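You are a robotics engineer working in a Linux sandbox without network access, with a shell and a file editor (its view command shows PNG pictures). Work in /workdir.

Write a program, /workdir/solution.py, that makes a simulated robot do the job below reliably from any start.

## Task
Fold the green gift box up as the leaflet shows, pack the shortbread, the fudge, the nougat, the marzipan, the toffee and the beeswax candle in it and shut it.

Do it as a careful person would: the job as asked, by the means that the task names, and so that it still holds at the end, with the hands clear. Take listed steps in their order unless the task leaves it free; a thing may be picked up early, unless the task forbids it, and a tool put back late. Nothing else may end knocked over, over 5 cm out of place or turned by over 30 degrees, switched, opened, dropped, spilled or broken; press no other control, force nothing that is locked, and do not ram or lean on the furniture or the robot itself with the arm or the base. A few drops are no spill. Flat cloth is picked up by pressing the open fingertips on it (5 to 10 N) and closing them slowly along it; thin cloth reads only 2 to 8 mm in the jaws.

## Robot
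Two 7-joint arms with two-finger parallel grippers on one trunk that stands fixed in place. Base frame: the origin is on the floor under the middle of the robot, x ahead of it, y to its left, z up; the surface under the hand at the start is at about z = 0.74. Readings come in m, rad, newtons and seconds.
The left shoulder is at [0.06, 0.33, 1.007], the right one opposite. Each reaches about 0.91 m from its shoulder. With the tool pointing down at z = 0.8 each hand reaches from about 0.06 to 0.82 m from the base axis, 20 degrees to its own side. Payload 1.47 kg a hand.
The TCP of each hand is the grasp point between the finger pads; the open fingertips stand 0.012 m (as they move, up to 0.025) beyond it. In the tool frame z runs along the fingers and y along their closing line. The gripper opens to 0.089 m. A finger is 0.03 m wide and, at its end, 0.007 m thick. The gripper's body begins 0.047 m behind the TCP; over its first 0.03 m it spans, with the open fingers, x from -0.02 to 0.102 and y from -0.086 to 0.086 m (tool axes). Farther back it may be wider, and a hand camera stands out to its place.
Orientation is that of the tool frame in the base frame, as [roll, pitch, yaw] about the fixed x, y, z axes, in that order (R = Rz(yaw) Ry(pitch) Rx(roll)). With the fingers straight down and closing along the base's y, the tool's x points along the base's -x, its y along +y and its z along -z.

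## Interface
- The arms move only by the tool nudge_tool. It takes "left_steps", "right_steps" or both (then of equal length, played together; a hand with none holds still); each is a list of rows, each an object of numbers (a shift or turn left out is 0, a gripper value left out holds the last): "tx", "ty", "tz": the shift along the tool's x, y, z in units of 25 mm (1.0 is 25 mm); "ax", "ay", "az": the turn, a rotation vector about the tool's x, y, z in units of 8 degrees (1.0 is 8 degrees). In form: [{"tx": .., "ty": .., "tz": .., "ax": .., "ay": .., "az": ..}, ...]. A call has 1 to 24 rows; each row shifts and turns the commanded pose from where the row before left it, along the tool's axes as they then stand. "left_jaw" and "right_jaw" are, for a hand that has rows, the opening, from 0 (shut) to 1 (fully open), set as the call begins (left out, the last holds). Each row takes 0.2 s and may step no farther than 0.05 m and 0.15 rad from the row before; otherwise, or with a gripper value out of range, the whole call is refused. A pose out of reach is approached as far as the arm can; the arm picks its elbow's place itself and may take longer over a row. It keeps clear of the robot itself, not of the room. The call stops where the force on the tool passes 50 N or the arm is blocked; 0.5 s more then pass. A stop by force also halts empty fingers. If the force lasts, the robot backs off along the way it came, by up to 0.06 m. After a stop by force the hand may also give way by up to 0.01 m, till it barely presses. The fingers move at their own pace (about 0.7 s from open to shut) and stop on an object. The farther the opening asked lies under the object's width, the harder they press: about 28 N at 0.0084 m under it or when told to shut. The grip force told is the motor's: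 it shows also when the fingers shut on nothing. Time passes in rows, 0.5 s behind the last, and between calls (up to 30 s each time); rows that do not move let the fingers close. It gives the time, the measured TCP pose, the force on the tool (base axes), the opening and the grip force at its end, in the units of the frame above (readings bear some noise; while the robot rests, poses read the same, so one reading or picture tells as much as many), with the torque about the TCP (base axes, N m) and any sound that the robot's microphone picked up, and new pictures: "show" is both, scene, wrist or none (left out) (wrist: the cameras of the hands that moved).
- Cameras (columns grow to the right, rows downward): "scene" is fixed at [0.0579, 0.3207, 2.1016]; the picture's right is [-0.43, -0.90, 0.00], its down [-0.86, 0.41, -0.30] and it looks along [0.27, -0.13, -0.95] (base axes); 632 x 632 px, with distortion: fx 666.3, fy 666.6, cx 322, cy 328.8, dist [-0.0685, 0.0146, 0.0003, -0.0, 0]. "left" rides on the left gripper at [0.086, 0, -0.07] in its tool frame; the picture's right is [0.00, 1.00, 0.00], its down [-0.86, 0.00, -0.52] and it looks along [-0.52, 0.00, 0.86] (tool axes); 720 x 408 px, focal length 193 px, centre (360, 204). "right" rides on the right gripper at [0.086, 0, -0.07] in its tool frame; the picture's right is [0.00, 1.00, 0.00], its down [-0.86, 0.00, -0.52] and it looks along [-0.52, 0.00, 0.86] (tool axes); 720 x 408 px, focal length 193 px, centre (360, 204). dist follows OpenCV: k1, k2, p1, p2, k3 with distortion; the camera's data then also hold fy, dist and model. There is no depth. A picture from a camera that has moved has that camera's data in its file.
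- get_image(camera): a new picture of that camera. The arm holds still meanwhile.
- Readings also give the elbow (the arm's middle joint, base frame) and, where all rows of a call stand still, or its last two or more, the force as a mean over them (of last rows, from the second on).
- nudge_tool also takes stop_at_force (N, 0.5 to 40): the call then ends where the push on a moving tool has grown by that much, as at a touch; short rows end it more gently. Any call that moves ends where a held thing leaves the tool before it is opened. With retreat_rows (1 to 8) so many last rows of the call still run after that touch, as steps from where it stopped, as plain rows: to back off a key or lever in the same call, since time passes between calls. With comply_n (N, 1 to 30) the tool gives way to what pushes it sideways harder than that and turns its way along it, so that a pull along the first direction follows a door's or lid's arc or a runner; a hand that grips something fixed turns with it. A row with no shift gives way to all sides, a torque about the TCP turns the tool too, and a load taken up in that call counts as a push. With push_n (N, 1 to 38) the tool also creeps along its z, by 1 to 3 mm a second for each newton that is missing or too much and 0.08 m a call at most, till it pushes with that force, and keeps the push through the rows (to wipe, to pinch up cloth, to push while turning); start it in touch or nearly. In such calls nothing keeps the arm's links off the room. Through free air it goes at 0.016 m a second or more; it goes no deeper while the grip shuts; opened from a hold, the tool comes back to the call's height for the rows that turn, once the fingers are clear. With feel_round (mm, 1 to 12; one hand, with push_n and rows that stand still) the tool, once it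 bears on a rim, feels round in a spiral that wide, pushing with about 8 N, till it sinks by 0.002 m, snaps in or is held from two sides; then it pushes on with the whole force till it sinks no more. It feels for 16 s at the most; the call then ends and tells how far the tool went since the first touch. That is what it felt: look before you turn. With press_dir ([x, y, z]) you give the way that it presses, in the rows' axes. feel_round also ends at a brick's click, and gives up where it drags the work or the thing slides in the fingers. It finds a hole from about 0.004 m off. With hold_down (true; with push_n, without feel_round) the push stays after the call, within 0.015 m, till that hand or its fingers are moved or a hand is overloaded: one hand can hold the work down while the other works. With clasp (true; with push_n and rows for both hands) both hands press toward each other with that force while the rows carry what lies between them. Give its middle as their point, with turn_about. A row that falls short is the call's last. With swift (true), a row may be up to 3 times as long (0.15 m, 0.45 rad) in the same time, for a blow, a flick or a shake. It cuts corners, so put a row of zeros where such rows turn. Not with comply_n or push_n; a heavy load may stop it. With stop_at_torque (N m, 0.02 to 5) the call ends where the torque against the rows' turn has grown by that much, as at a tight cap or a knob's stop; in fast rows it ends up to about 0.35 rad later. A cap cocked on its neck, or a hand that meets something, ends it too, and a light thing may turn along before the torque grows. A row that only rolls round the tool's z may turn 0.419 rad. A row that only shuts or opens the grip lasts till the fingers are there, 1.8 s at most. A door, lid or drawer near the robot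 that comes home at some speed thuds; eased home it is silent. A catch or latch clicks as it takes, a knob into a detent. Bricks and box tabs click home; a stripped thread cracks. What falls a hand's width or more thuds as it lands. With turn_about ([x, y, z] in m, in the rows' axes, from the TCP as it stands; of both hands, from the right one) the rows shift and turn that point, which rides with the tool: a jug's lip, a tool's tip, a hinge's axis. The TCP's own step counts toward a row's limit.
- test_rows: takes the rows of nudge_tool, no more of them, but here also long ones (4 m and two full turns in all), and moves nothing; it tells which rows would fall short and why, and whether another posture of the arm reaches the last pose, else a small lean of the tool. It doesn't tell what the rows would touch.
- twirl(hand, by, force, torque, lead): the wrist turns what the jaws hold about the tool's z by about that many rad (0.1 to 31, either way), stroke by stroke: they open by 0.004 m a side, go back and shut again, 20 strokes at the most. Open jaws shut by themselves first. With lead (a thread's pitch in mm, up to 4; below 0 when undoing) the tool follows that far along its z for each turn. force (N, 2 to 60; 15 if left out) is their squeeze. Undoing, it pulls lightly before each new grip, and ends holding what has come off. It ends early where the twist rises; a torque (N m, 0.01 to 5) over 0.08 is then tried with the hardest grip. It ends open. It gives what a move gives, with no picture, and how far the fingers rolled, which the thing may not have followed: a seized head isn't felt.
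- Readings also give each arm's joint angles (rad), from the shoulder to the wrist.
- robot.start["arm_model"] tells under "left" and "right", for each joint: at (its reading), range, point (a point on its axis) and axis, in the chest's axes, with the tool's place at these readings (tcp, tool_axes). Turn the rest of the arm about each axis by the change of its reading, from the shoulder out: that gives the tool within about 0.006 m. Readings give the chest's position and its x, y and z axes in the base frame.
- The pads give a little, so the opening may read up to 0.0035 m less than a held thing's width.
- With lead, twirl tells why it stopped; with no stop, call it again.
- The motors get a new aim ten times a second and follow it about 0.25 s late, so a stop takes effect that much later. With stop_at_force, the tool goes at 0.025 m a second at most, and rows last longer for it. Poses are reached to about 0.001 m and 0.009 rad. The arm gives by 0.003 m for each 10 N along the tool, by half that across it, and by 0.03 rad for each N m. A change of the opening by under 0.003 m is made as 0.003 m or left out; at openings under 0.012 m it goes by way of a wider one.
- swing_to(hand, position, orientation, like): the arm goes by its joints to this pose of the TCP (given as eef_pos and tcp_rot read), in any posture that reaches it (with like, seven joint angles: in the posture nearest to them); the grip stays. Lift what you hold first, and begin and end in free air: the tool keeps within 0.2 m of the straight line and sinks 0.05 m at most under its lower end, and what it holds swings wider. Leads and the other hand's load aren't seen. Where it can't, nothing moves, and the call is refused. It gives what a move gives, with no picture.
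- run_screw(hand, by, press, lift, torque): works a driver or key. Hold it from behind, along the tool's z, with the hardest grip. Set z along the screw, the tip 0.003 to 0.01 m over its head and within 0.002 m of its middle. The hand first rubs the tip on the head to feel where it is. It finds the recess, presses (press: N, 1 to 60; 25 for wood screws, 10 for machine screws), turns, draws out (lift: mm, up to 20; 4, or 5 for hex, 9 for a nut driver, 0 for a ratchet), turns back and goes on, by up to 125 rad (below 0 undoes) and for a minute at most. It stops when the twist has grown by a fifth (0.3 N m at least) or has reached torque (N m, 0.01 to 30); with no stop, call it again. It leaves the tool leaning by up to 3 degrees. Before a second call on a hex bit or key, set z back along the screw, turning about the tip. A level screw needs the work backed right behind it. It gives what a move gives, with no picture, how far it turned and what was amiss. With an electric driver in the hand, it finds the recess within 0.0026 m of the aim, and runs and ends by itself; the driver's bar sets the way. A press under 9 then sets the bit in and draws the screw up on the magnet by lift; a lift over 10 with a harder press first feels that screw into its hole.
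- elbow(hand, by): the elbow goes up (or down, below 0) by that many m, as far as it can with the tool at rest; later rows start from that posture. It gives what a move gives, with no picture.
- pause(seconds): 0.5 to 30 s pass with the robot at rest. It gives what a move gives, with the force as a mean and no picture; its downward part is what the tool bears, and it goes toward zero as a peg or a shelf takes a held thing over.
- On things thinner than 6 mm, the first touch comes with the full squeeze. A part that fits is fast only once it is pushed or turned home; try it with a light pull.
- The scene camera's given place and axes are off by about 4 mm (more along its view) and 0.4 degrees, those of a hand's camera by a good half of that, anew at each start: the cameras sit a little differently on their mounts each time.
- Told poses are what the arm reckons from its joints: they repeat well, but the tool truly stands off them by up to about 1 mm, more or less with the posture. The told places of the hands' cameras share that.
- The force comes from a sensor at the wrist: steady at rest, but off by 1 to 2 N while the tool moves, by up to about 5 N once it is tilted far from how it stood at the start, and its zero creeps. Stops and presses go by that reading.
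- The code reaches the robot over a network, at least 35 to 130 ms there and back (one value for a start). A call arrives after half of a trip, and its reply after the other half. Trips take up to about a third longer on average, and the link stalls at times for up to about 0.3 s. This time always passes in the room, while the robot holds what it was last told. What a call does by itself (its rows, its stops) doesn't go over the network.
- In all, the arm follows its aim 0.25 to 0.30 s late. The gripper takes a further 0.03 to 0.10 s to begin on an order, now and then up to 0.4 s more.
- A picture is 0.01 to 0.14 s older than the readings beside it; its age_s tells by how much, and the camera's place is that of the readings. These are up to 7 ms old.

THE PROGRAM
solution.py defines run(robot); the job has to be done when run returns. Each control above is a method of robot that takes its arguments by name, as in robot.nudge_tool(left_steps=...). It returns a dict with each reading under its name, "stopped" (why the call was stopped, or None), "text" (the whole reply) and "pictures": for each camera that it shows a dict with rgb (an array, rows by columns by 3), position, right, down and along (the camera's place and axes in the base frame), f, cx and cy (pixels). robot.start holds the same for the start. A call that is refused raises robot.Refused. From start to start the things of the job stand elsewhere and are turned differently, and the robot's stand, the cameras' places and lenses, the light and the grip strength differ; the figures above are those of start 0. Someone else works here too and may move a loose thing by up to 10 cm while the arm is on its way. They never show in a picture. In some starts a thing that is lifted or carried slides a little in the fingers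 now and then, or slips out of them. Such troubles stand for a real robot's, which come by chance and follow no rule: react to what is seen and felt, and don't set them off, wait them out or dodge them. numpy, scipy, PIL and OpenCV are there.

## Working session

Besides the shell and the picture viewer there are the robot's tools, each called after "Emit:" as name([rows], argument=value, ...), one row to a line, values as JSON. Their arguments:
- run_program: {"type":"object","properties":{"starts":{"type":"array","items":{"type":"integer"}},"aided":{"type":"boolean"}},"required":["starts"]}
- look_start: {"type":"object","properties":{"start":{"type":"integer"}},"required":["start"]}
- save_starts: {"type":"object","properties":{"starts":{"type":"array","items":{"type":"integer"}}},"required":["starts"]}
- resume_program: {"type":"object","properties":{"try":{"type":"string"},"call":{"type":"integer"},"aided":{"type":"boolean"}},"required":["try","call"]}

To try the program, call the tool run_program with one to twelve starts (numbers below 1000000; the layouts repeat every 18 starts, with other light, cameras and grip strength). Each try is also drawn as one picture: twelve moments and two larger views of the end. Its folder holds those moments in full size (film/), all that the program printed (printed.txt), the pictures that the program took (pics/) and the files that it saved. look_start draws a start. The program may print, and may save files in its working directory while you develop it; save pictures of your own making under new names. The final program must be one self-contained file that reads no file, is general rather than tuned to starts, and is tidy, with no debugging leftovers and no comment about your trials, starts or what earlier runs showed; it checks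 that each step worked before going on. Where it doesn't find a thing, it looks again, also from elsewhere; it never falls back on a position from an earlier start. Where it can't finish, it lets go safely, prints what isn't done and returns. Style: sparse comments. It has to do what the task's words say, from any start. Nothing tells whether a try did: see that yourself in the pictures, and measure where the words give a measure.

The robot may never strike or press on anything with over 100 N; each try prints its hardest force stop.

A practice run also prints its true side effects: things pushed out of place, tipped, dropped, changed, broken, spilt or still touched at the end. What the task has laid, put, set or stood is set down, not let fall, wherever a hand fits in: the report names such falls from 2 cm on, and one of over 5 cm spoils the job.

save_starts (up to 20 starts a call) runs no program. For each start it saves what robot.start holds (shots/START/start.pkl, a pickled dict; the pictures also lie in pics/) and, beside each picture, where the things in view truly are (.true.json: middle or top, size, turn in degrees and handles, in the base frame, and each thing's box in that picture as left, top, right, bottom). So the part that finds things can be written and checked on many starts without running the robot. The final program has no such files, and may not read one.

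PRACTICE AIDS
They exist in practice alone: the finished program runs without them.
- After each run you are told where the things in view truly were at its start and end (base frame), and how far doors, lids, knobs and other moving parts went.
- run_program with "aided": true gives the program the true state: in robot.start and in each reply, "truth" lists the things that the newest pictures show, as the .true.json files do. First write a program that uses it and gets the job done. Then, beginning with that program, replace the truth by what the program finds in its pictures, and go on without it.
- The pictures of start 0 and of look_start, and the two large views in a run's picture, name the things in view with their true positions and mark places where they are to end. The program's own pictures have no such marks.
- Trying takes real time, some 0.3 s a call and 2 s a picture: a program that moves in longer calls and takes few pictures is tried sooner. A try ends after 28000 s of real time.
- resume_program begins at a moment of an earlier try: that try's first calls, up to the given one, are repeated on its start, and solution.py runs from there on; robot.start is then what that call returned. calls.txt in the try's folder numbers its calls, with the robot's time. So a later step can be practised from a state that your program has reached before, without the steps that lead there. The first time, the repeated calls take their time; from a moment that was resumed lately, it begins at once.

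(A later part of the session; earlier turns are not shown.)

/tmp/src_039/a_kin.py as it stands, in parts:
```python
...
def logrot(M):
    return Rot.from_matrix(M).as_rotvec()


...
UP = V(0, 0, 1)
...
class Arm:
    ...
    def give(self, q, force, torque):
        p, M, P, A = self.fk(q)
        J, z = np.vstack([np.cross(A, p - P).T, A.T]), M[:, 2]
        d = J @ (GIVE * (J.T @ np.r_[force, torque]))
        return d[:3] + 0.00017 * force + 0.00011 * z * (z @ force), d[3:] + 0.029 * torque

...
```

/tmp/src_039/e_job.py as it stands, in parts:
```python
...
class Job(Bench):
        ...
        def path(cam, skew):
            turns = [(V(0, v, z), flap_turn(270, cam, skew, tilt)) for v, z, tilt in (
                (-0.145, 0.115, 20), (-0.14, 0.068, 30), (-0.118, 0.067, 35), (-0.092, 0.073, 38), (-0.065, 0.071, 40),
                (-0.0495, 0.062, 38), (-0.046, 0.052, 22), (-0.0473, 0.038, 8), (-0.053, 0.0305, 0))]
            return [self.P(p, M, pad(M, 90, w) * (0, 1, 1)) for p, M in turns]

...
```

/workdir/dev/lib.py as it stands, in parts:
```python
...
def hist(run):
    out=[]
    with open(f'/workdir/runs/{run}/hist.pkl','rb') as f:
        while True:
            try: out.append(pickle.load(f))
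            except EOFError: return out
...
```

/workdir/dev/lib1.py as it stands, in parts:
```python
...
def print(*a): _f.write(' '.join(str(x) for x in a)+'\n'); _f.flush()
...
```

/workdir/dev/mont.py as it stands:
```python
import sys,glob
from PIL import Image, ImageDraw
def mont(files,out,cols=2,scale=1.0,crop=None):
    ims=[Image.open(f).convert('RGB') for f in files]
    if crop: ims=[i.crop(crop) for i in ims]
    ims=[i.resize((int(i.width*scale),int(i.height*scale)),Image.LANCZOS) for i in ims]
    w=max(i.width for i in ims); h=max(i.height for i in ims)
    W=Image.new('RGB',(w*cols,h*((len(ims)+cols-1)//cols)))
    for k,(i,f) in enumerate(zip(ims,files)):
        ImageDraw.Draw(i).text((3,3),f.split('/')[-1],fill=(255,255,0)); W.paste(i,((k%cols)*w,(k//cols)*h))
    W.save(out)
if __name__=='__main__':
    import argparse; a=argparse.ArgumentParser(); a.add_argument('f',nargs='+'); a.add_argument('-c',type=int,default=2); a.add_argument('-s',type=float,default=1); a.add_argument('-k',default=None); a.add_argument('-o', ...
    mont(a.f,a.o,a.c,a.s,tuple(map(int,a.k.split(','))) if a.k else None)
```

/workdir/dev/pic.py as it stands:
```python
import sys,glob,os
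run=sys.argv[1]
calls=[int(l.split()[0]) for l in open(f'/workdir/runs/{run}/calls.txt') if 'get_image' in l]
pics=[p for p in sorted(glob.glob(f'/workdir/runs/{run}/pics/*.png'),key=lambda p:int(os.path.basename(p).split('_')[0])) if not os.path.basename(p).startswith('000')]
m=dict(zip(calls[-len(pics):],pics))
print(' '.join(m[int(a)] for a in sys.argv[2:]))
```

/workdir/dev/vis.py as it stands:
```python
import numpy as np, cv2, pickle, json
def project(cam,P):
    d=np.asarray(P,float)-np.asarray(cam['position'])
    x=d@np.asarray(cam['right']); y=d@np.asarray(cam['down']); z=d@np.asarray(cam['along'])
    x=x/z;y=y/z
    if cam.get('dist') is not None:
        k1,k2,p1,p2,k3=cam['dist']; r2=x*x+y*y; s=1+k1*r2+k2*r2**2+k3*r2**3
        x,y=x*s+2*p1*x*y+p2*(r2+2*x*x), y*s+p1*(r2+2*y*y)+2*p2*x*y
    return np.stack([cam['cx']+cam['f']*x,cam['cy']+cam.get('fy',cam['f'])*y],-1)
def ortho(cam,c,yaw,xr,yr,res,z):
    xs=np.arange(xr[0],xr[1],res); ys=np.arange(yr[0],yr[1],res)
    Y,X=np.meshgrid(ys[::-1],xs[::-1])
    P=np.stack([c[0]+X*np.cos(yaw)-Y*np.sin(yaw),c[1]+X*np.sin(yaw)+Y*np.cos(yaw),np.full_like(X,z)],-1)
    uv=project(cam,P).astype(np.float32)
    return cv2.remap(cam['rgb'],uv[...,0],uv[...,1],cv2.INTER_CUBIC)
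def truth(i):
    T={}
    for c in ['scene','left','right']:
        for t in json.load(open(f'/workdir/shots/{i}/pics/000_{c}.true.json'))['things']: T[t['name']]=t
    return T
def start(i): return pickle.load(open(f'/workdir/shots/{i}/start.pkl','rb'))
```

View /workdir/pics/m.png

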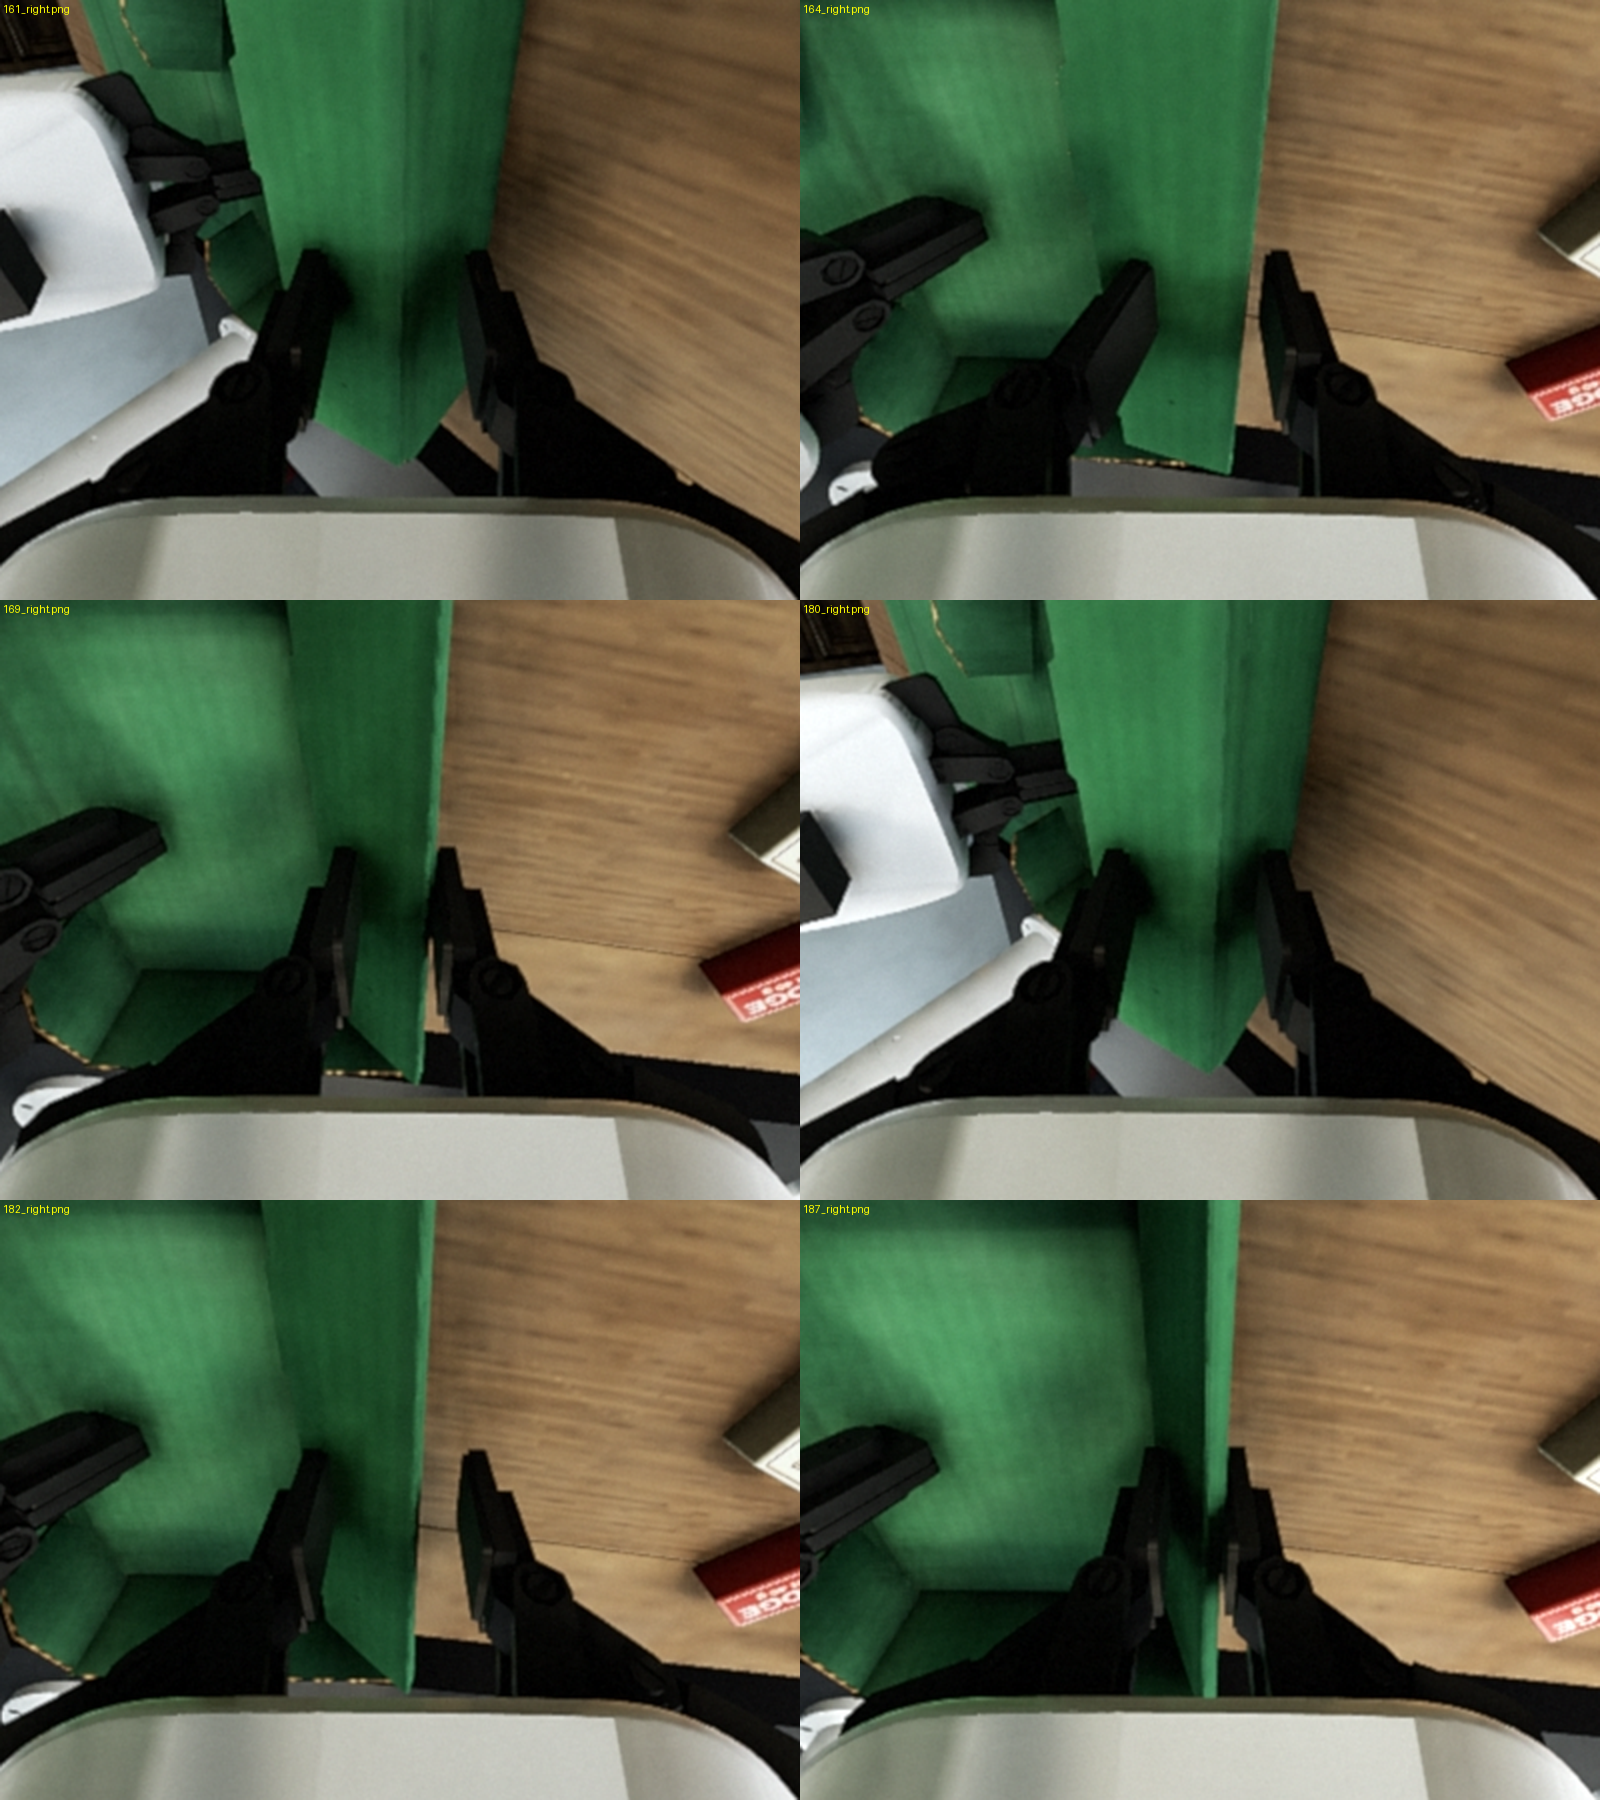

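```bash
cd /workdir; tail -22 runs/039_start4/log.txt | cut -c1-200; grep berth runs/039_start4/log.txt;  echo; grep -B8 -A8 "passed its limit" runs/039_start14/log.txt | cut -c1-220; echo; awk '/^STEP folding the tuck/{p=1} p' runs/039_start5/log.txt | head -24 | cut -c1-220
```

```text
#79 see () t=149.4 agree=[177.  42.] d=[-0.1 -1.4 -0.2] err [-0.9 -2.7 -0.6] ns=88(+3) nfe=-35 nbe=-36? fs=86 ffe=-31(-13) fbe=-31(+4)
#79 hold t=149.4 r p=[  1.7 -48.7   2.4] F=[-3.4 -2.  34.7]  fbe=-31 ffe=-31 fs=86 nfe=-35 ns=88
ear 1 1 90.0 [ 0. 10. -0.]
#81 ear t=154.7 l p=[69.6 39.5 20.1] F=[-0.5  0.  -0.1]  
#84 see ('far back ear', 'far side') t=157.3 agree=[153.  33.] d=[0.1 0.5 0.1] err [-0.8 -2.2 -0.5] ns=88 nfe=-35 nbe=-36? fs=81 ffe=-45? fbe=83(-8)
STEP folding an ear (-1,)
arrange right score 1.00 cost 0.12 0.15 moves 2 hold (0.04, 0.15, 0.003) 90.0 [-25.   0.   0.]
#89 see () t=165.1 agree=[236.  32.] d=[0.9 0.  0. ] err [ 0.1 -2.2 -0.5] ns=88 nfe=-38? nbe=-35 fs=81 ffe=-47? fbe=83
#91 hold t=168.2 l p=[ 40.3 150.3   2.2] F=[-1.7 -1.1 34.2]  
ear -1 1 -90.0 [ 9. -5.  0.]
#93 ear t=173.2 r p=[-70.8  38.9  22.7] F=[1.2 0.5 0.5]  
#96 see ('near back ear', 'near side') t=175.9 agree=[141.  26.] d=[18.8 -7.3  6.4] err [-1.1 -3.5 -0.1] ns=75 nfe=-39? nbe=89(-5) fs=81(-3)? ffe=-47? fbe=83(-3)
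STEP folding an ear (-1,)
straighten left [ 0.12 -0.13 -0.44  2.62  0.53  0.81  0.92]
arrange right score 1.00 cost 0.05 0.15 moves 2 hold (0, 0.05, 0.003) 90.0 [-25.   0.   0.]
#102 see () t=186.6 agree=[210.  77.] d=[0.5 2.8 0.6] err [ 0.4 -0.8  0.4] ns=76 nfe=-34 nbe=89(-4) fs=83 ffe=-47(+4)? fbe=83
#104 hold t=190.0 l p=[-0.2 50.5  2.4] F=[-0.5  1.2 34.3]  
ear -1 -1 -90.0 [ -0. -10.   0.]
#106 ear t=194.9 r p=[-70.3 -39.9  20.6] F=[0.8 0.1 0.1]  
#109 see ('near front ear', 'near side') t=197.5 agree=[151.  31.] d=[ 0.1  0.2 -0.2] err [ 0.5 -0.6  0.2] ns=78 nfe=82 nbe=89(-4) fs=83 ffe=-42(+12)? fbe=83
STEP folding an ear (1,)
FAILED the arms cannot reach this fold
berth [ 0.397  0.248 -5.065] [-0.03 -0.03  8.  ]

ear 1 1 90.0 [ 0. 10. -0.]
#77 ear t=124.9 l p=[70.5 39.6 20.3] F=[-0.4  0.2  0.2]  
#80 see ('far back ear', 'far side') t=128.1 agree=[159.  18.] d=[0.  0.6 0.1] err [-1.3 -0.9 -0.5] ns=88 nfe=-37(-5) nbe=-39? fs=81 ffe=13? fbe=83(-10)
STEP folding an ear (-1,)
arrange left score 1.00 cost 0.12 0.00 moves 1 hold (0, -0.05, 0.003) -90.0 [33. -0.  0.]
#83 see () t=132.8 agree=[162.  31.] d=[ 1.9 -0.3  0.3] err [ 0.6 -1.2 -0.1] ns=88 nfe=-37 nbe=-37 fs=81 ffe=-32(+45) fbe=73(+7)?
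#83 hold t=132.8 r p=[ -0.4 -49.3   2.9] F=[-2.9 -1.4 33.8]  ffe=-32 fs=81 nbe=-37 nfe=-37 ns=88
ear -1 1 90.0 [ 9. -5.  0.]
   stopped: stopped in row 11 (right hand): the force on the tool passed its limit at 50 N (the readings are from after the stop); the commanded pose is now the m
#89 see ('near back ear', 'near side') t=142.0 agree=[254.  24.] d=[10.2 -6.2 -1.4] err [-0.2 -0.3 -0.5] ns=89 nfe=-37 nbe=51 fs=82 ffe=13? fbe=80?
RETRY
arrange right score 1.00 cost 0.08 0.16 moves 2 hold (0.04, 0.15, 0.003) 90.0 [-20.  14.   0.]
#93 see () t=148.9 agree=[260.  29.] d=[-0.  -0.5  0.2] err [-0.2 -0.9 -0.4] ns=89 nfe=-37? nbe=51 fs=82 ffe=13? fbe=82
#95 hold t=152.7 l p=[ 36.7 151.1  -0.1] F=[ 1.4 -0.6 24.1]  
#96 hold t=153.5 l p=[ 36.7 151.1  -0.2] F=[ 0.7 -0.1 32.3]  
ear -1 1 -90.0 [ 5. -9.  0.]
#98 ear t=158.4 r p=[-70.5  39.3  22.1] F=[0.4 0.6 0.5]  

STEP folding the tuck ('tuck',)
arrange left score 0.64 cost 0.02 0.21 moves 2 hold (-0.03, 0.17, 0.003) -90.0 [ 27. -19.   0.]
#276 see () t=411.7 agree=[224.  24.] d=[ 0.4 -0.3  0. ] err [ 0.5 -1.8 -0.4] base=38 fw=85? wt=86? iw=94? ns=89 nfe=90? nbe=84 nwg=94 fs=91? ffe=90? fbe=84 fwg=95
   stopped: stopped in row 10 (right hand): the arm was blocked; the commanded pose is now the measured one
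#282 see ('tuck',) t=421.2 agree=[245.  16.] d=[-0.4 -0.2 -0. ] err [ 0.1 -2.  -0.4] base=38 fw=85? wt=86? iw=94? tuck=0 ns=89 nfe=90? nbe=84 nwg=94 fs=89? ffe=90? fbe=84 fwg=95
RETRY
arrange left score 0.63 cost 0.02 0.21 moves 2 hold (-0.03, 0.17, 0.003) -90.0 [ 27. -19.   0.]
resync [1.2 1.  2.2] [ 0.001  0.002 -0.006]
#287 see () t=426.8 agree=[238.  23.] d=[0.5 0.1 0. ] err [ 0.5 -1.9 -0.4] base=38 fw=85? wt=86? iw=94? tuck=0 ns=89 nfe=90? nbe=84 nwg=94 fs=89? ffe=90? fbe=84 fwg=95
   stopped: stopped in row 10 (right hand): the arm was blocked; the commanded pose is now the measured one
#293 see ('tuck',) t=436.0 agree=[232.  14.] d=[-0.4  0.2 -0. ] err [ 0.1 -1.7 -0.4] base=38 fw=85? wt=86? iw=94? tuck=0 ns=89 nfe=90? nbe=84 nwg=94 fs=89? ffe=90? fbe=84 fwg=95
RETRY
arrange left score 0.65 cost 0.02 0.21 moves 2 hold (-0.03, 0.17, 0.003) -90.0 [ 27. -19.   0.]
#297 see () t=440.6 agree=[236.  23.] d=[ 0.2 -0.2  0. ] err [ 0.4 -1.9 -0.3] base=38 fw=85? wt=86? iw=94? tuck=0 ns=89 nfe=90? nbe=84 nwg=94 fs=89? ffe=90? fbe=84 fwg=95
#299 hold t=444.6 r p=[-30.  169.2   0.1] F=[ 1.5  1.2 29. ]  
   stopped: stopped in row 1 (right hand): the arm was blocked; the commanded pose is now the measured one
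#304 see ('tuck',) t=450.7 agree=[235.  13.] d=[-0.2 -0.1 -0. ] err [ 0.2 -1.9 -0.4] base=38 fw=85? wt=86? iw=94? tuck=0 ns=89 nfe=90? nbe=84 nwg=94 fs=89? ffe=90? fbe=84 fwg=95
RETRY
arrange left score 0.67 cost 0.02 0.21 moves 2 hold (-0.03, 0.17, 0.003) -90.0 [ 27. -19.   0.]
#308 see () t=455.2 agree=[238.  27.] d=[0.2 0.1 0. ] err [ 0.4 -1.9 -0.3] base=38 fw=85? wt=86? iw=94? tuck=0 ns=89 nfe=90? nbe=84 nwg=94 fs=89? ffe=90? fbe=84 fwg=95
#310 hold t=459.2 r p=[-30.3 170.6  -0. ] F=[ 0.8  1.5 28.9]  
   stopped: stopped in row 1 (right hand): the arm was blocked; the commanded pose is now the measured one
#315 see ('tuck',) t=465.5 agree=[236.  15.] d=[-0.3  0.2  0. ] err [ 0.2 -1.7 -0.3] base=38 fw=85? wt=86? iw=94? tuck=0 ns=89 nfe=90? nbe=84 nwg=94 fs=89? ffe=90? fbe=84 fwg=95
RETRY
```

```bash
cd /workdir; python - <<'E'
import sys; sys.path.insert(0,'dev')
from lib import *
out=[]
for d in sorted(glob.glob('runs/039*')):
    run=os.path.basename(d); H=hist(run); last=None
    for i,x in enumerate(H):
        if x[0]=='call': last=x
        if x[0]=='job' and x[3]:
            h=x[3][0]; o=last[4]; M=Rot.from_euler('xyz',o[h+'_tcp_rot']).as_matrix()
            out.append((np.linalg.norm(x[5][h][0]-o[h+'_eef_pos']).round(4),np.linalg.norm(logrot(M@x[5][h][1].T)).round(3),run,x[1],h,np.array(o[h+'_ft_force']),np.array(o[h+'_joint angles'])))
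for o in sorted(out,key=lambda x:-x[0])[:8]: print(*o)
A=Arm(start(5),R)
for x in hist('039_start5'):
    if x[0]=='call' and 276<x[1]<302:
        o=x[4]; q=np.array(o['right_joint angles']); print(x[1],x[3],o['stopped'] and 'STOP',np.array(o['right_eef_pos']),np.array(o['right_ft_force']),q,np.linalg.norm(A.give(q,33*UP,np.zeros(3))[0]).round(4))
E
```

```text
0.0354 0.045 039_start16 246 right [ 0.7  0.2 31.5] [0.787 0.99  0.169 1.286 0.56  0.541 1.876]
0.0351 0.053 039_start16 288 right [ 0.6 -0.1 32.3] [0.798 0.977 0.154 1.306 0.592 0.527 1.854]
0.0347 0.048 039_start5 250 right [ 1.2 -1.5 32. ] [0.733 1.021 0.236 1.246 0.457 0.546 1.92 ]
0.0344 0.048 039_start11 243 right [ 0.2  1.3 32.1] [0.754 0.93  0.213 1.4   0.571 0.496 1.822]
0.0344 0.04 039_start11 321 right [ 0.   2.1 31.6] [0.813 0.942 0.122 1.354 0.653 0.548 1.791]
0.034 0.044 039_start6 248 right [-0.2  0.  31.9] [0.885 0.909 0.195 1.44  0.583 0.445 1.874]
0.0337 0.042 039_start14 299 right [-0.1  0.5 32.1] [0.949 0.834 0.017 1.536 0.873 0.466 1.702]
0.0336 0.044 039_start14 259 right [ 0.1  1.1 30.9] [0.953 0.834 0.017 1.539 0.869 0.459 1.71 ]
277 {} None [0.49  0.288 0.778] [ 0.2 -0.9 -0.6] [0.937 0.925 0.038 1.461 0.182 0.19  2.241] 0.0387
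278 {} STOP [0.49  0.288 0.77 ] [-1.2 -2.2  2.8] [0.932 0.941 0.047 1.456 0.195 0.178 2.217] 0.0387
279 {'right_jaw': 0.0} None [0.491 0.289 0.872] [ 0.2 -0.5 -0.1] [ 0.962  0.752 -0.002  1.468  0.195  0.361  2.248] 0.0391
280 {'left_jaw': 0.7849099099099098} None [0.491 0.289 0.872] [ 0.  -0.9 -0.1] [ 0.96   0.752 -0.002  1.466  0.195  0.361  2.248] 0.0391
283 {'right_jaw': 0.0} None [0.489 0.289 0.835] [ 0.  -0.7 -0.1] [0.967 0.813 0.    1.482 0.215 0.281 2.238] 0.0389
284 {} None [0.488 0.288 0.832] [-0.1 -0.8  0.1] [0.96  0.813 0.009 1.489 0.216 0.274 2.224] 0.0388
285 {'left_jaw': 0.6193693693693694} None [0.488 0.288 0.832] [ 0.1 -0.8  0.1] [0.96  0.813 0.009 1.489 0.216 0.274 2.224] 0.0388
288 {} None [0.489 0.288 0.778] [ 0.1 -1.1 -0.3] [0.946 0.922 0.031 1.468 0.232 0.187 2.194] 0.0385
289 {} STOP [0.488 0.288 0.77 ] [-1.1 -2.3  2.8] [0.955 0.937 0.024 1.463 0.243 0.176 2.182] 0.0385
290 {'right_jaw': 0.0} None [0.488 0.288 0.872] [ 0.  -1.1 -0.2] [ 0.99   0.745 -0.035  1.48   0.236  0.356  2.22 ] 0.039
291 {'left_jaw': 0.7849099099099098} None [0.489 0.288 0.872] [-0.2 -0.9 -0.2] [ 0.99   0.745 -0.035  1.48   0.236  0.356  2.22 ] 0.039
294 {'right_jaw': 0.0} None [0.489 0.289 0.834] [ 0.  -0.9 -0.2] [ 0.991  0.812 -0.028  1.485  0.257  0.279  2.208] 0.0388
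295 {'left_jaw': 0.6193693693693694} None [0.489 0.289 0.834] [-0.1 -0.9 -0.3] [ 0.991  0.812 -0.028  1.485  0.257  0.279  2.206] 0.0388
298 {} None [0.489 0.288 0.78 ] [-0.3 -1.  -0.3] [ 0.976  0.92  -0.002  1.463  0.274  0.194  2.176] 0.0386
299 {} None [0.489 0.287 0.769] [ 1.   0.4 28.7] [0.965 0.941 0.012 1.457 0.284 0.18  2.157] 0.0385
300 {} STOP [0.489 0.287 0.77 ] [-0.7 -1.6  2.1] [0.969 0.935 0.007 1.461 0.29  0.178 2.154] 0.0385
301 {'right_jaw': 0.0} None [0.49  0.289 0.871] [-0.1 -1.2 -0.1] [ 1.011  0.75  -0.061  1.473  0.276  0.36   2.203] 0.039
```

```bash
cd /workdir; f(){ awk "/^STEP packing the $2/{p=1} p" runs/039_start$1/log.txt | grep -v "see (\|straighten\|resync" | sed 's/ t=[0-9.]*//; s/stopped: stopped//; s/; the comm.*//' | head -$3 | cut -c1-150; echo; }; f 9 marzipan 16; f 11 toffee 14; f 14 short 32; f 15 marzipan 22
```

```text
STEP packing the marzipan ('marzipan',)
arrange right score 1.00 cost 0.04 0 moves 1 170.0
#388 spot marzipan 0.46 local [  96.4 -227.3    0. ] 174.0 err [-1.5  1.1] 0 tilt 0 z [0.74, 0.759]
#388 spot marzipan 0.46 local [  96.4 -227.3    0. ] 174.0 err [-1.5  1.1] 0 tilt 0 z [0.74, 0.759]
arrange right score 1.00 cost 0.00 0 moves 1 -96.0
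thing marzipan Sighting(score=0.7281630039215088, middle=array([ 0.622, -0.092,  0.74 ]), yaw=np.float64(174.0))
thing toffee Sighting(score=0.7945641875267029, middle=array([ 0.572, -0.026,  0.74 ]), yaw=0)
thing beeswax candle Sighting(score=0.7635076642036438, middle=array([ 0.682, -0.168,  0.74 ]), yaw=0)
RETRY
arrange right score 1.00 cost 0.04 0 moves 1 168.0
#397 spot marzipan 0.46 local [  97.  -227.3    0. ] 174.0 err [-1.   1.2] 0 tilt 0 z [0.74, 0.759]
#397 spot marzipan 0.46 local [  97.  -227.3    0. ] 174.0 err [-1.   1.2] 0 tilt 0 z [0.74, 0.759]
arrange right score 1.00 cost 0.00 0 moves 1 -96.0
thing marzipan Sighting(score=0.7286763191223145, middle=array([ 0.622, -0.092,  0.74 ]), yaw=np.float64(176.0))
thing toffee Sighting(score=0.8066255450248718, middle=array([ 0.572, -0.026,  0.74 ]), yaw=0)
thing beeswax candle Sighting(score=0.7680516839027405, middle=array([ 0.682, -0.168,  0.74 ]), yaw=0)

STEP packing the toffee ('toffee',)
arrange right score 1.00 cost 0.02 0 moves 1 -157.0
#394 spot toffee 0.69 local [  66.1 -348.1    0. ] 0 err [-1.2 -1.2] -47 tilt 0 z [0.74, 0.759]
    in row 2 (right hand): the force on the tool changed by as much as was asked
RETRY
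arrange right score 1.00 cost 0.02 0 moves 1 -157.0
#399 spot toffee 0.72 local [  67.1 -348.2    0. ] 0 err [-0.2 -1.2] -47 tilt 0 z [0.74, 0.759]
    in row 2 (right hand): the force on the tool changed by as much as was asked
RETRY
arrange right score 1.00 cost 0.02 0 moves 1 -157.0
#403 spot toffee 0.72 local [  67.1 -348.2    0. ] 0 err [-0.2 -1.2] -47 tilt 0 z [0.74, 0.759]
    in row 3 (right hand): the force on the tool changed by as much as was asked
RETRY
arrange right score 1.00 cost 0.02 0 moves 1 -157.0

STEP packing the shortbread ('shortbread',)
arrange right score 1.00 cost 0.01 0 moves 1 -59.0
#311 spot shortbread 0.91 local [-131.7  -94.4    0. ] 124.0 err [0.1 0.2] -1 tilt 0 z [0.74, 0.76]
#313 spot shortbread 0.90 local [-131.7  -94.4    0. ] 126.0 err [0.1 0.2] 1 tilt 0 z [0.74, 0.76]
    in row 7 (right hand): the force on the tool changed by as much as was asked
RETRY
arrange right score 1.00 cost 0.12 0 moves 1 -59.0
#317 spot shortbread 0.91 local [-131.7  -94.4    0. ] 126.0 err [0.1 0.2] 1 tilt 0 z [0.74, 0.76]
#319 spot shortbread 0.88 local [-131.7  -94.4    0. ] 126.0 err [0.1 0.2] 1 tilt 0 z [0.74, 0.76]
#321 grip 0.036 0.036 19.1 r p=[-132.3  -94.3    6.4] F=[0.1 0.2 0. ]  
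    in row 4 (right hand): the held thing left the tool
#325 spot shortbread 0.91 local [-133.7  -94.2    0. ] 132.0 err [0.1 0.2] 1 tilt 0 z [0.74, 0.76]
RETRY
arrange right score 1.00 cost 0.07 0 moves 1 -53.0
#327 spot shortbread 0.91 local [-134.7  -94.1    0. ] 132.0 err [-0.9  0.2] 1 tilt 0 z [0.74, 0.76]
#329 spot shortbread 0.91 local [-134.7  -94.1    0. ] 132.0 err [-0.9  0.2] 1 tilt 0 z [0.74, 0.76]
#331 grip 0.036 0.036 18.5 r p=[-134.9  -94.2    6.9] F=[-0.  -0.5 -0.1]  
arrange right score 1.00 cost 0.00 0 moves 1 -90.0
    in row 6 (right hand): the held thing left the tool
#336 spot shortbread 0.00 local [-84.6   2.9   3. ] 26.0 err [24.1 68.3] -67 tilt 90 z [0.74, 0.776]
#336 spot shortbread 0.58 local [-120.9  -64.1    3. ] 108.0 err [-5.9 -1.7] 15 tilt 90 z [0.74, 0.776]
RETRY
arrange right score 1.00 cost 0.65 0 moves 1 -167.0
#339 spot shortbread 0.73 local [-106.8  -64.4    0. ] 96.0 err [ 8.1 -0.7] 3 tilt 90 z [0.74, 0.776]
RETRY
arrange right score 1.00 cost 0.82 0 moves 1 -89.0
#343 spot shortbread 0.61 local [-111.4  -47.9    0. ] 92.0 err [ 2.1 15.3] -1 tilt 90 z [0.74, 0.776]
RETRY
FAILED five tries did not work

STEP packing the marzipan ('marzipan',)
arrange right score 1.00 cost 0.06 0 moves 1 20.0
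#323 spot marzipan 0.79 local [  12.2 -187.6    0. ] 22.0 err [1.1 1.6] 0 tilt 0 z [0.74, 0.759]
#325 spot marzipan 0.44 local [  11.2 -188.6    0. ] 22.0 err [0.1 0.6] 0 tilt 0 z [0.74, 0.759]
#325 spot marzipan 0.44 local [  11.2 -188.6    0. ] 22.0 err [0.1 0.6] 0 tilt 0 z [0.74, 0.759]
arrange right score 1.00 cost 0.00 0 moves 1 -94.0
thing marzipan Sighting(score=0.6838333606719971, middle=array([ 0.473, -0.157,  0.74 ]), yaw=np.float64(20.0))
thing toffee Sighting(score=0.6939809322357178, middle=array([ 0.498, -0.29 ,  0.74 ]), yaw=0)
thing beeswax candle Sighting(score=0.7856690883636475, middle=array([ 0.549, -0.172,  0.74 ]), yaw=0)
RETRY
arrange right score 1.00 cost 0.05 0 moves 1 16.0
#331 spot marzipan 0.74 local [  12.3 -188.1    0. ] 24.0 err [1.2 1.1] 2 tilt 0 z [0.74, 0.759]
#333 spot marzipan 0.47 local [  12.3 -188.1    0. ] 22.0 err [1.2 1.1] 0 tilt 0 z [0.74, 0.759]
#333 spot marzipan 0.47 local [  12.3 -188.1    0. ] 22.0 err [1.2 1.1] 0 tilt 0 z [0.74, 0.759]
arrange right score 1.00 cost 0.00 0 moves 1 -94.0
thing marzipan Sighting(score=0.6768591403961182, middle=array([ 0.474, -0.159,  0.74 ]), yaw=np.float64(22.0))
thing toffee Sighting(score=0.7189294695854187, middle=array([ 0.498, -0.29 ,  0.74 ]), yaw=0)
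thing beeswax candle Sighting(score=0.7412232756614685, middle=array([ 0.548, -0.172,  0.74 ]), yaw=0)
RETRY
arrange right score 1.00 cost 0.06 0 moves 1 18.0
#339 spot marzipan 0.75 local [  12.3 -188.1    0. ] 22.0 err [1.2 1.1] 0 tilt 0 z [0.74, 0.759]
#341 spot marzipan 0.43 local [  12.3 -188.1    0. ] 22.0 err [1.2 1.1] 0 tilt 0 z [0.74, 0.759]
```

```bash
cd /workdir; python dev/mont.py $(python dev/pic.py 039_start9 388) $(python dev/pic.py 039_start15 325) $(python dev/pic.py 039_start11 394) $(python dev/pic.py 039_start14 313 336 339) -c 2 -s 1.2; cp pics/m.png pics/m1.png;  f(){ awk "/^STEP packing the $2/{p=1} p" runs/039_start$1/log.txt | grep -v "see (\|straighten\|resync" | sed 's/ t=[0-9.]*//; s/stopped: stopped//; s/; the comm.*//' | head -$3 | cut -c1-150; echo; }; f 10 fudge 6; f 10 toffee 6; f 17 fudge 16 | grep -v thing; f 17 marz 6; f 6 short 22 | grep -v thing
```

```text
STEP packing the fudge ('fudge',)
arrange right score 1.00 cost 0.00 0 moves 1 -88.0
#317 spot fudge 0.83 local [-157.1 -164.8    0. ] 100.0 err [-0.9 -1.3] 1 tilt 0 z [0.74, 0.76]
#319 spot fudge 0.08 local [-123.1 -139.5    0. ] 70.0 err [ 32.1 112.7] -29 tilt 0 z [0.74, 0.76]
#319 spot fudge 0.85 local [-172.2 -247.5    0. ] 98.0 err [-0.9 -1.3] -1 tilt 0 z [0.74, 0.76]
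RETRY

STEP packing the toffee ('toffee',)
arrange right score 1.00 cost 0.00 0 moves 1 -98.0
#367 spot toffee 0.84 local [  22.3 -275.6    0. ] 0 err [-0.9  0.7] -78 tilt 0 z [0.74, 0.759]
#369 spot toffee 0.83 local [  22.1 -276.6    0. ] 0 err [-0.9 -0.3] -78 tilt 0 z [0.74, 0.759]
#371 grip 0.043 0.0424 5.2 r p=[  22.3 -276.3    5. ] F=[0.  0.  0.6]  
#375 spot toffee 0.85 local [  20.1 -276.3    0. ] 0 err [-0.9  0.7] -83 tilt 0 z [0.74, 0.759]

STEP packing the fudge ('fudge',)
arrange right score 1.00 cost 0.01 0 moves 1 -66.0
#317 spot fudge 0.57 local [ -80.3 -235.     0. ] 122.0 err [-6.7 10.2] 1 tilt 0 z [0.74, 0.76]
RETRY
arrange right score 1.00 cost 0.01 0 moves 1 -64.0
#320 spot fudge 0.90 local [ -58.3 -265.4    0. ] 122.0 err [ 0.3 -0.8] 0 tilt 0 z [0.74, 0.76]
RETRY
arrange right score 1.00 cost 0.01 0 moves 1 -64.0
#323 spot fudge 0.87 local [ -58.3 -265.4    0. ] 122.0 err [ 0.3 -0.8] 0 tilt 0 z [0.74, 0.76]
#325 spot fudge 0.87 local [ -58.3 -265.4    0. ] 122.0 err [ 0.3 -0.8] 0 tilt 0 z [0.74, 0.76]
#327 grip 0.03 0.0296 7.6 r p=[ -58.4 -265.5    7.3] F=[-0.1  0.1 -0.1]  
arrange right score 1.00 cost 0.00 0 moves 1 -90.0
    in row 8 (right hand): the force on the tool changed by as much as was asked
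#333 set 0.0296 r p=[ 2.5 33.2 14.3] F=[ 0.4 -0.1  0.9]  
#336 spot fudge 0.85 local [ 2.2 34.3  3. ] 96.0 err [0.2 0.1] 0 tilt 0 z [0.743, 0.763]
STEP packing the nougat ('nougat',)

STEP packing the marzipan ('marzipan',)
arrange right score 1.00 cost 0.09 0 moves 1 -7.0
#355 spot marzipan 0.79 local [ -65.9 -108.1    0. ] 174.0 err [0.3 0.2] 2 tilt 0 z [0.74, 0.759]
    in row 3 (right hand): the force on the tool changed by as much as was asked
RETRY
arrange right score 1.00 cost 0.38 0 moves 1 -11.0

STEP packing the shortbread ('shortbread',)
arrange right score 1.00 cost 0.06 0 moves 1 19.0
#301 spot shortbread 0.84 local [ -62.5 -282.3    0. ] 30.0 err [-1.6 -0.3] -1 tilt 0 z [0.74, 0.76]
#303 spot shortbread 0.04 local [ -88.3 -257.1    0. ] 4.0 err [35.4 81.7] -24 tilt 0 z [0.74, 0.76]
#303 spot shortbread 0.57 local [-151.4 -327.7    0. ] 120.0 err [-13.6   0.7] -88 tilt 0 z [0.74, 0.76]
RETRY
arrange right score 1.00 cost 0.01 0 moves 1 -71.0
#306 spot shortbread 0.94 local [-137.6 -330.3    0. ] 28.0 err [0.4 0.7] 0 tilt 0 z [0.74, 0.76]
RETRY
arrange right score 1.00 cost 0.06 0 moves 1 17.0
#309 spot shortbread 0.89 local [-139.8 -330.9    0. ] 28.0 err [-1.6 -0.3] 0 tilt 0 z [0.74, 0.76]
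#311 spot shortbread 0.91 local [-138.6 -330.1    0. ] 28.0 err [-0.6  0.7] 0 tilt 0 z [0.74, 0.76]
#313 grip 0.036 0.0361 16.9 r p=[-138.9 -329.8    7.2] F=[-0.1  0.  -0.3]  
arrange right score 1.00 cost 0.00 0 moves 1 -90.0
    in row 8 (right hand): the force on the tool changed by as much as was asked
#320 set 0.0361 r p=[-51.7  30.3  10.3] F=[-0.  -0.2  0.2]  
#323 spot shortbread 0.93 local [-51.9  30.1   3. ] 100.0 err [0.3 0.6] 0 tilt 0 z [0.743, 0.763]
STEP packing the fudge ('fudge',)
arrange right score 1.00 cost 0.01 0 moves 1 -58.0
#325 spot fudge 0.86 local [ -80.1 -136.5    0. ] 130.0 err [0.4 0.7] -1 tilt 0 z [0.74, 0.76]
#327 spot fudge 0.83 local [ -80.1 -136.5    0. ] 130.0 err [0.4 0.7] -1 tilt 0 z [0.74, 0.76]
#329 grip 0.03 0.0291 10.4 r p=[ -80.4 -136.8    7.6] F=[0.  0.  0.2]  
```

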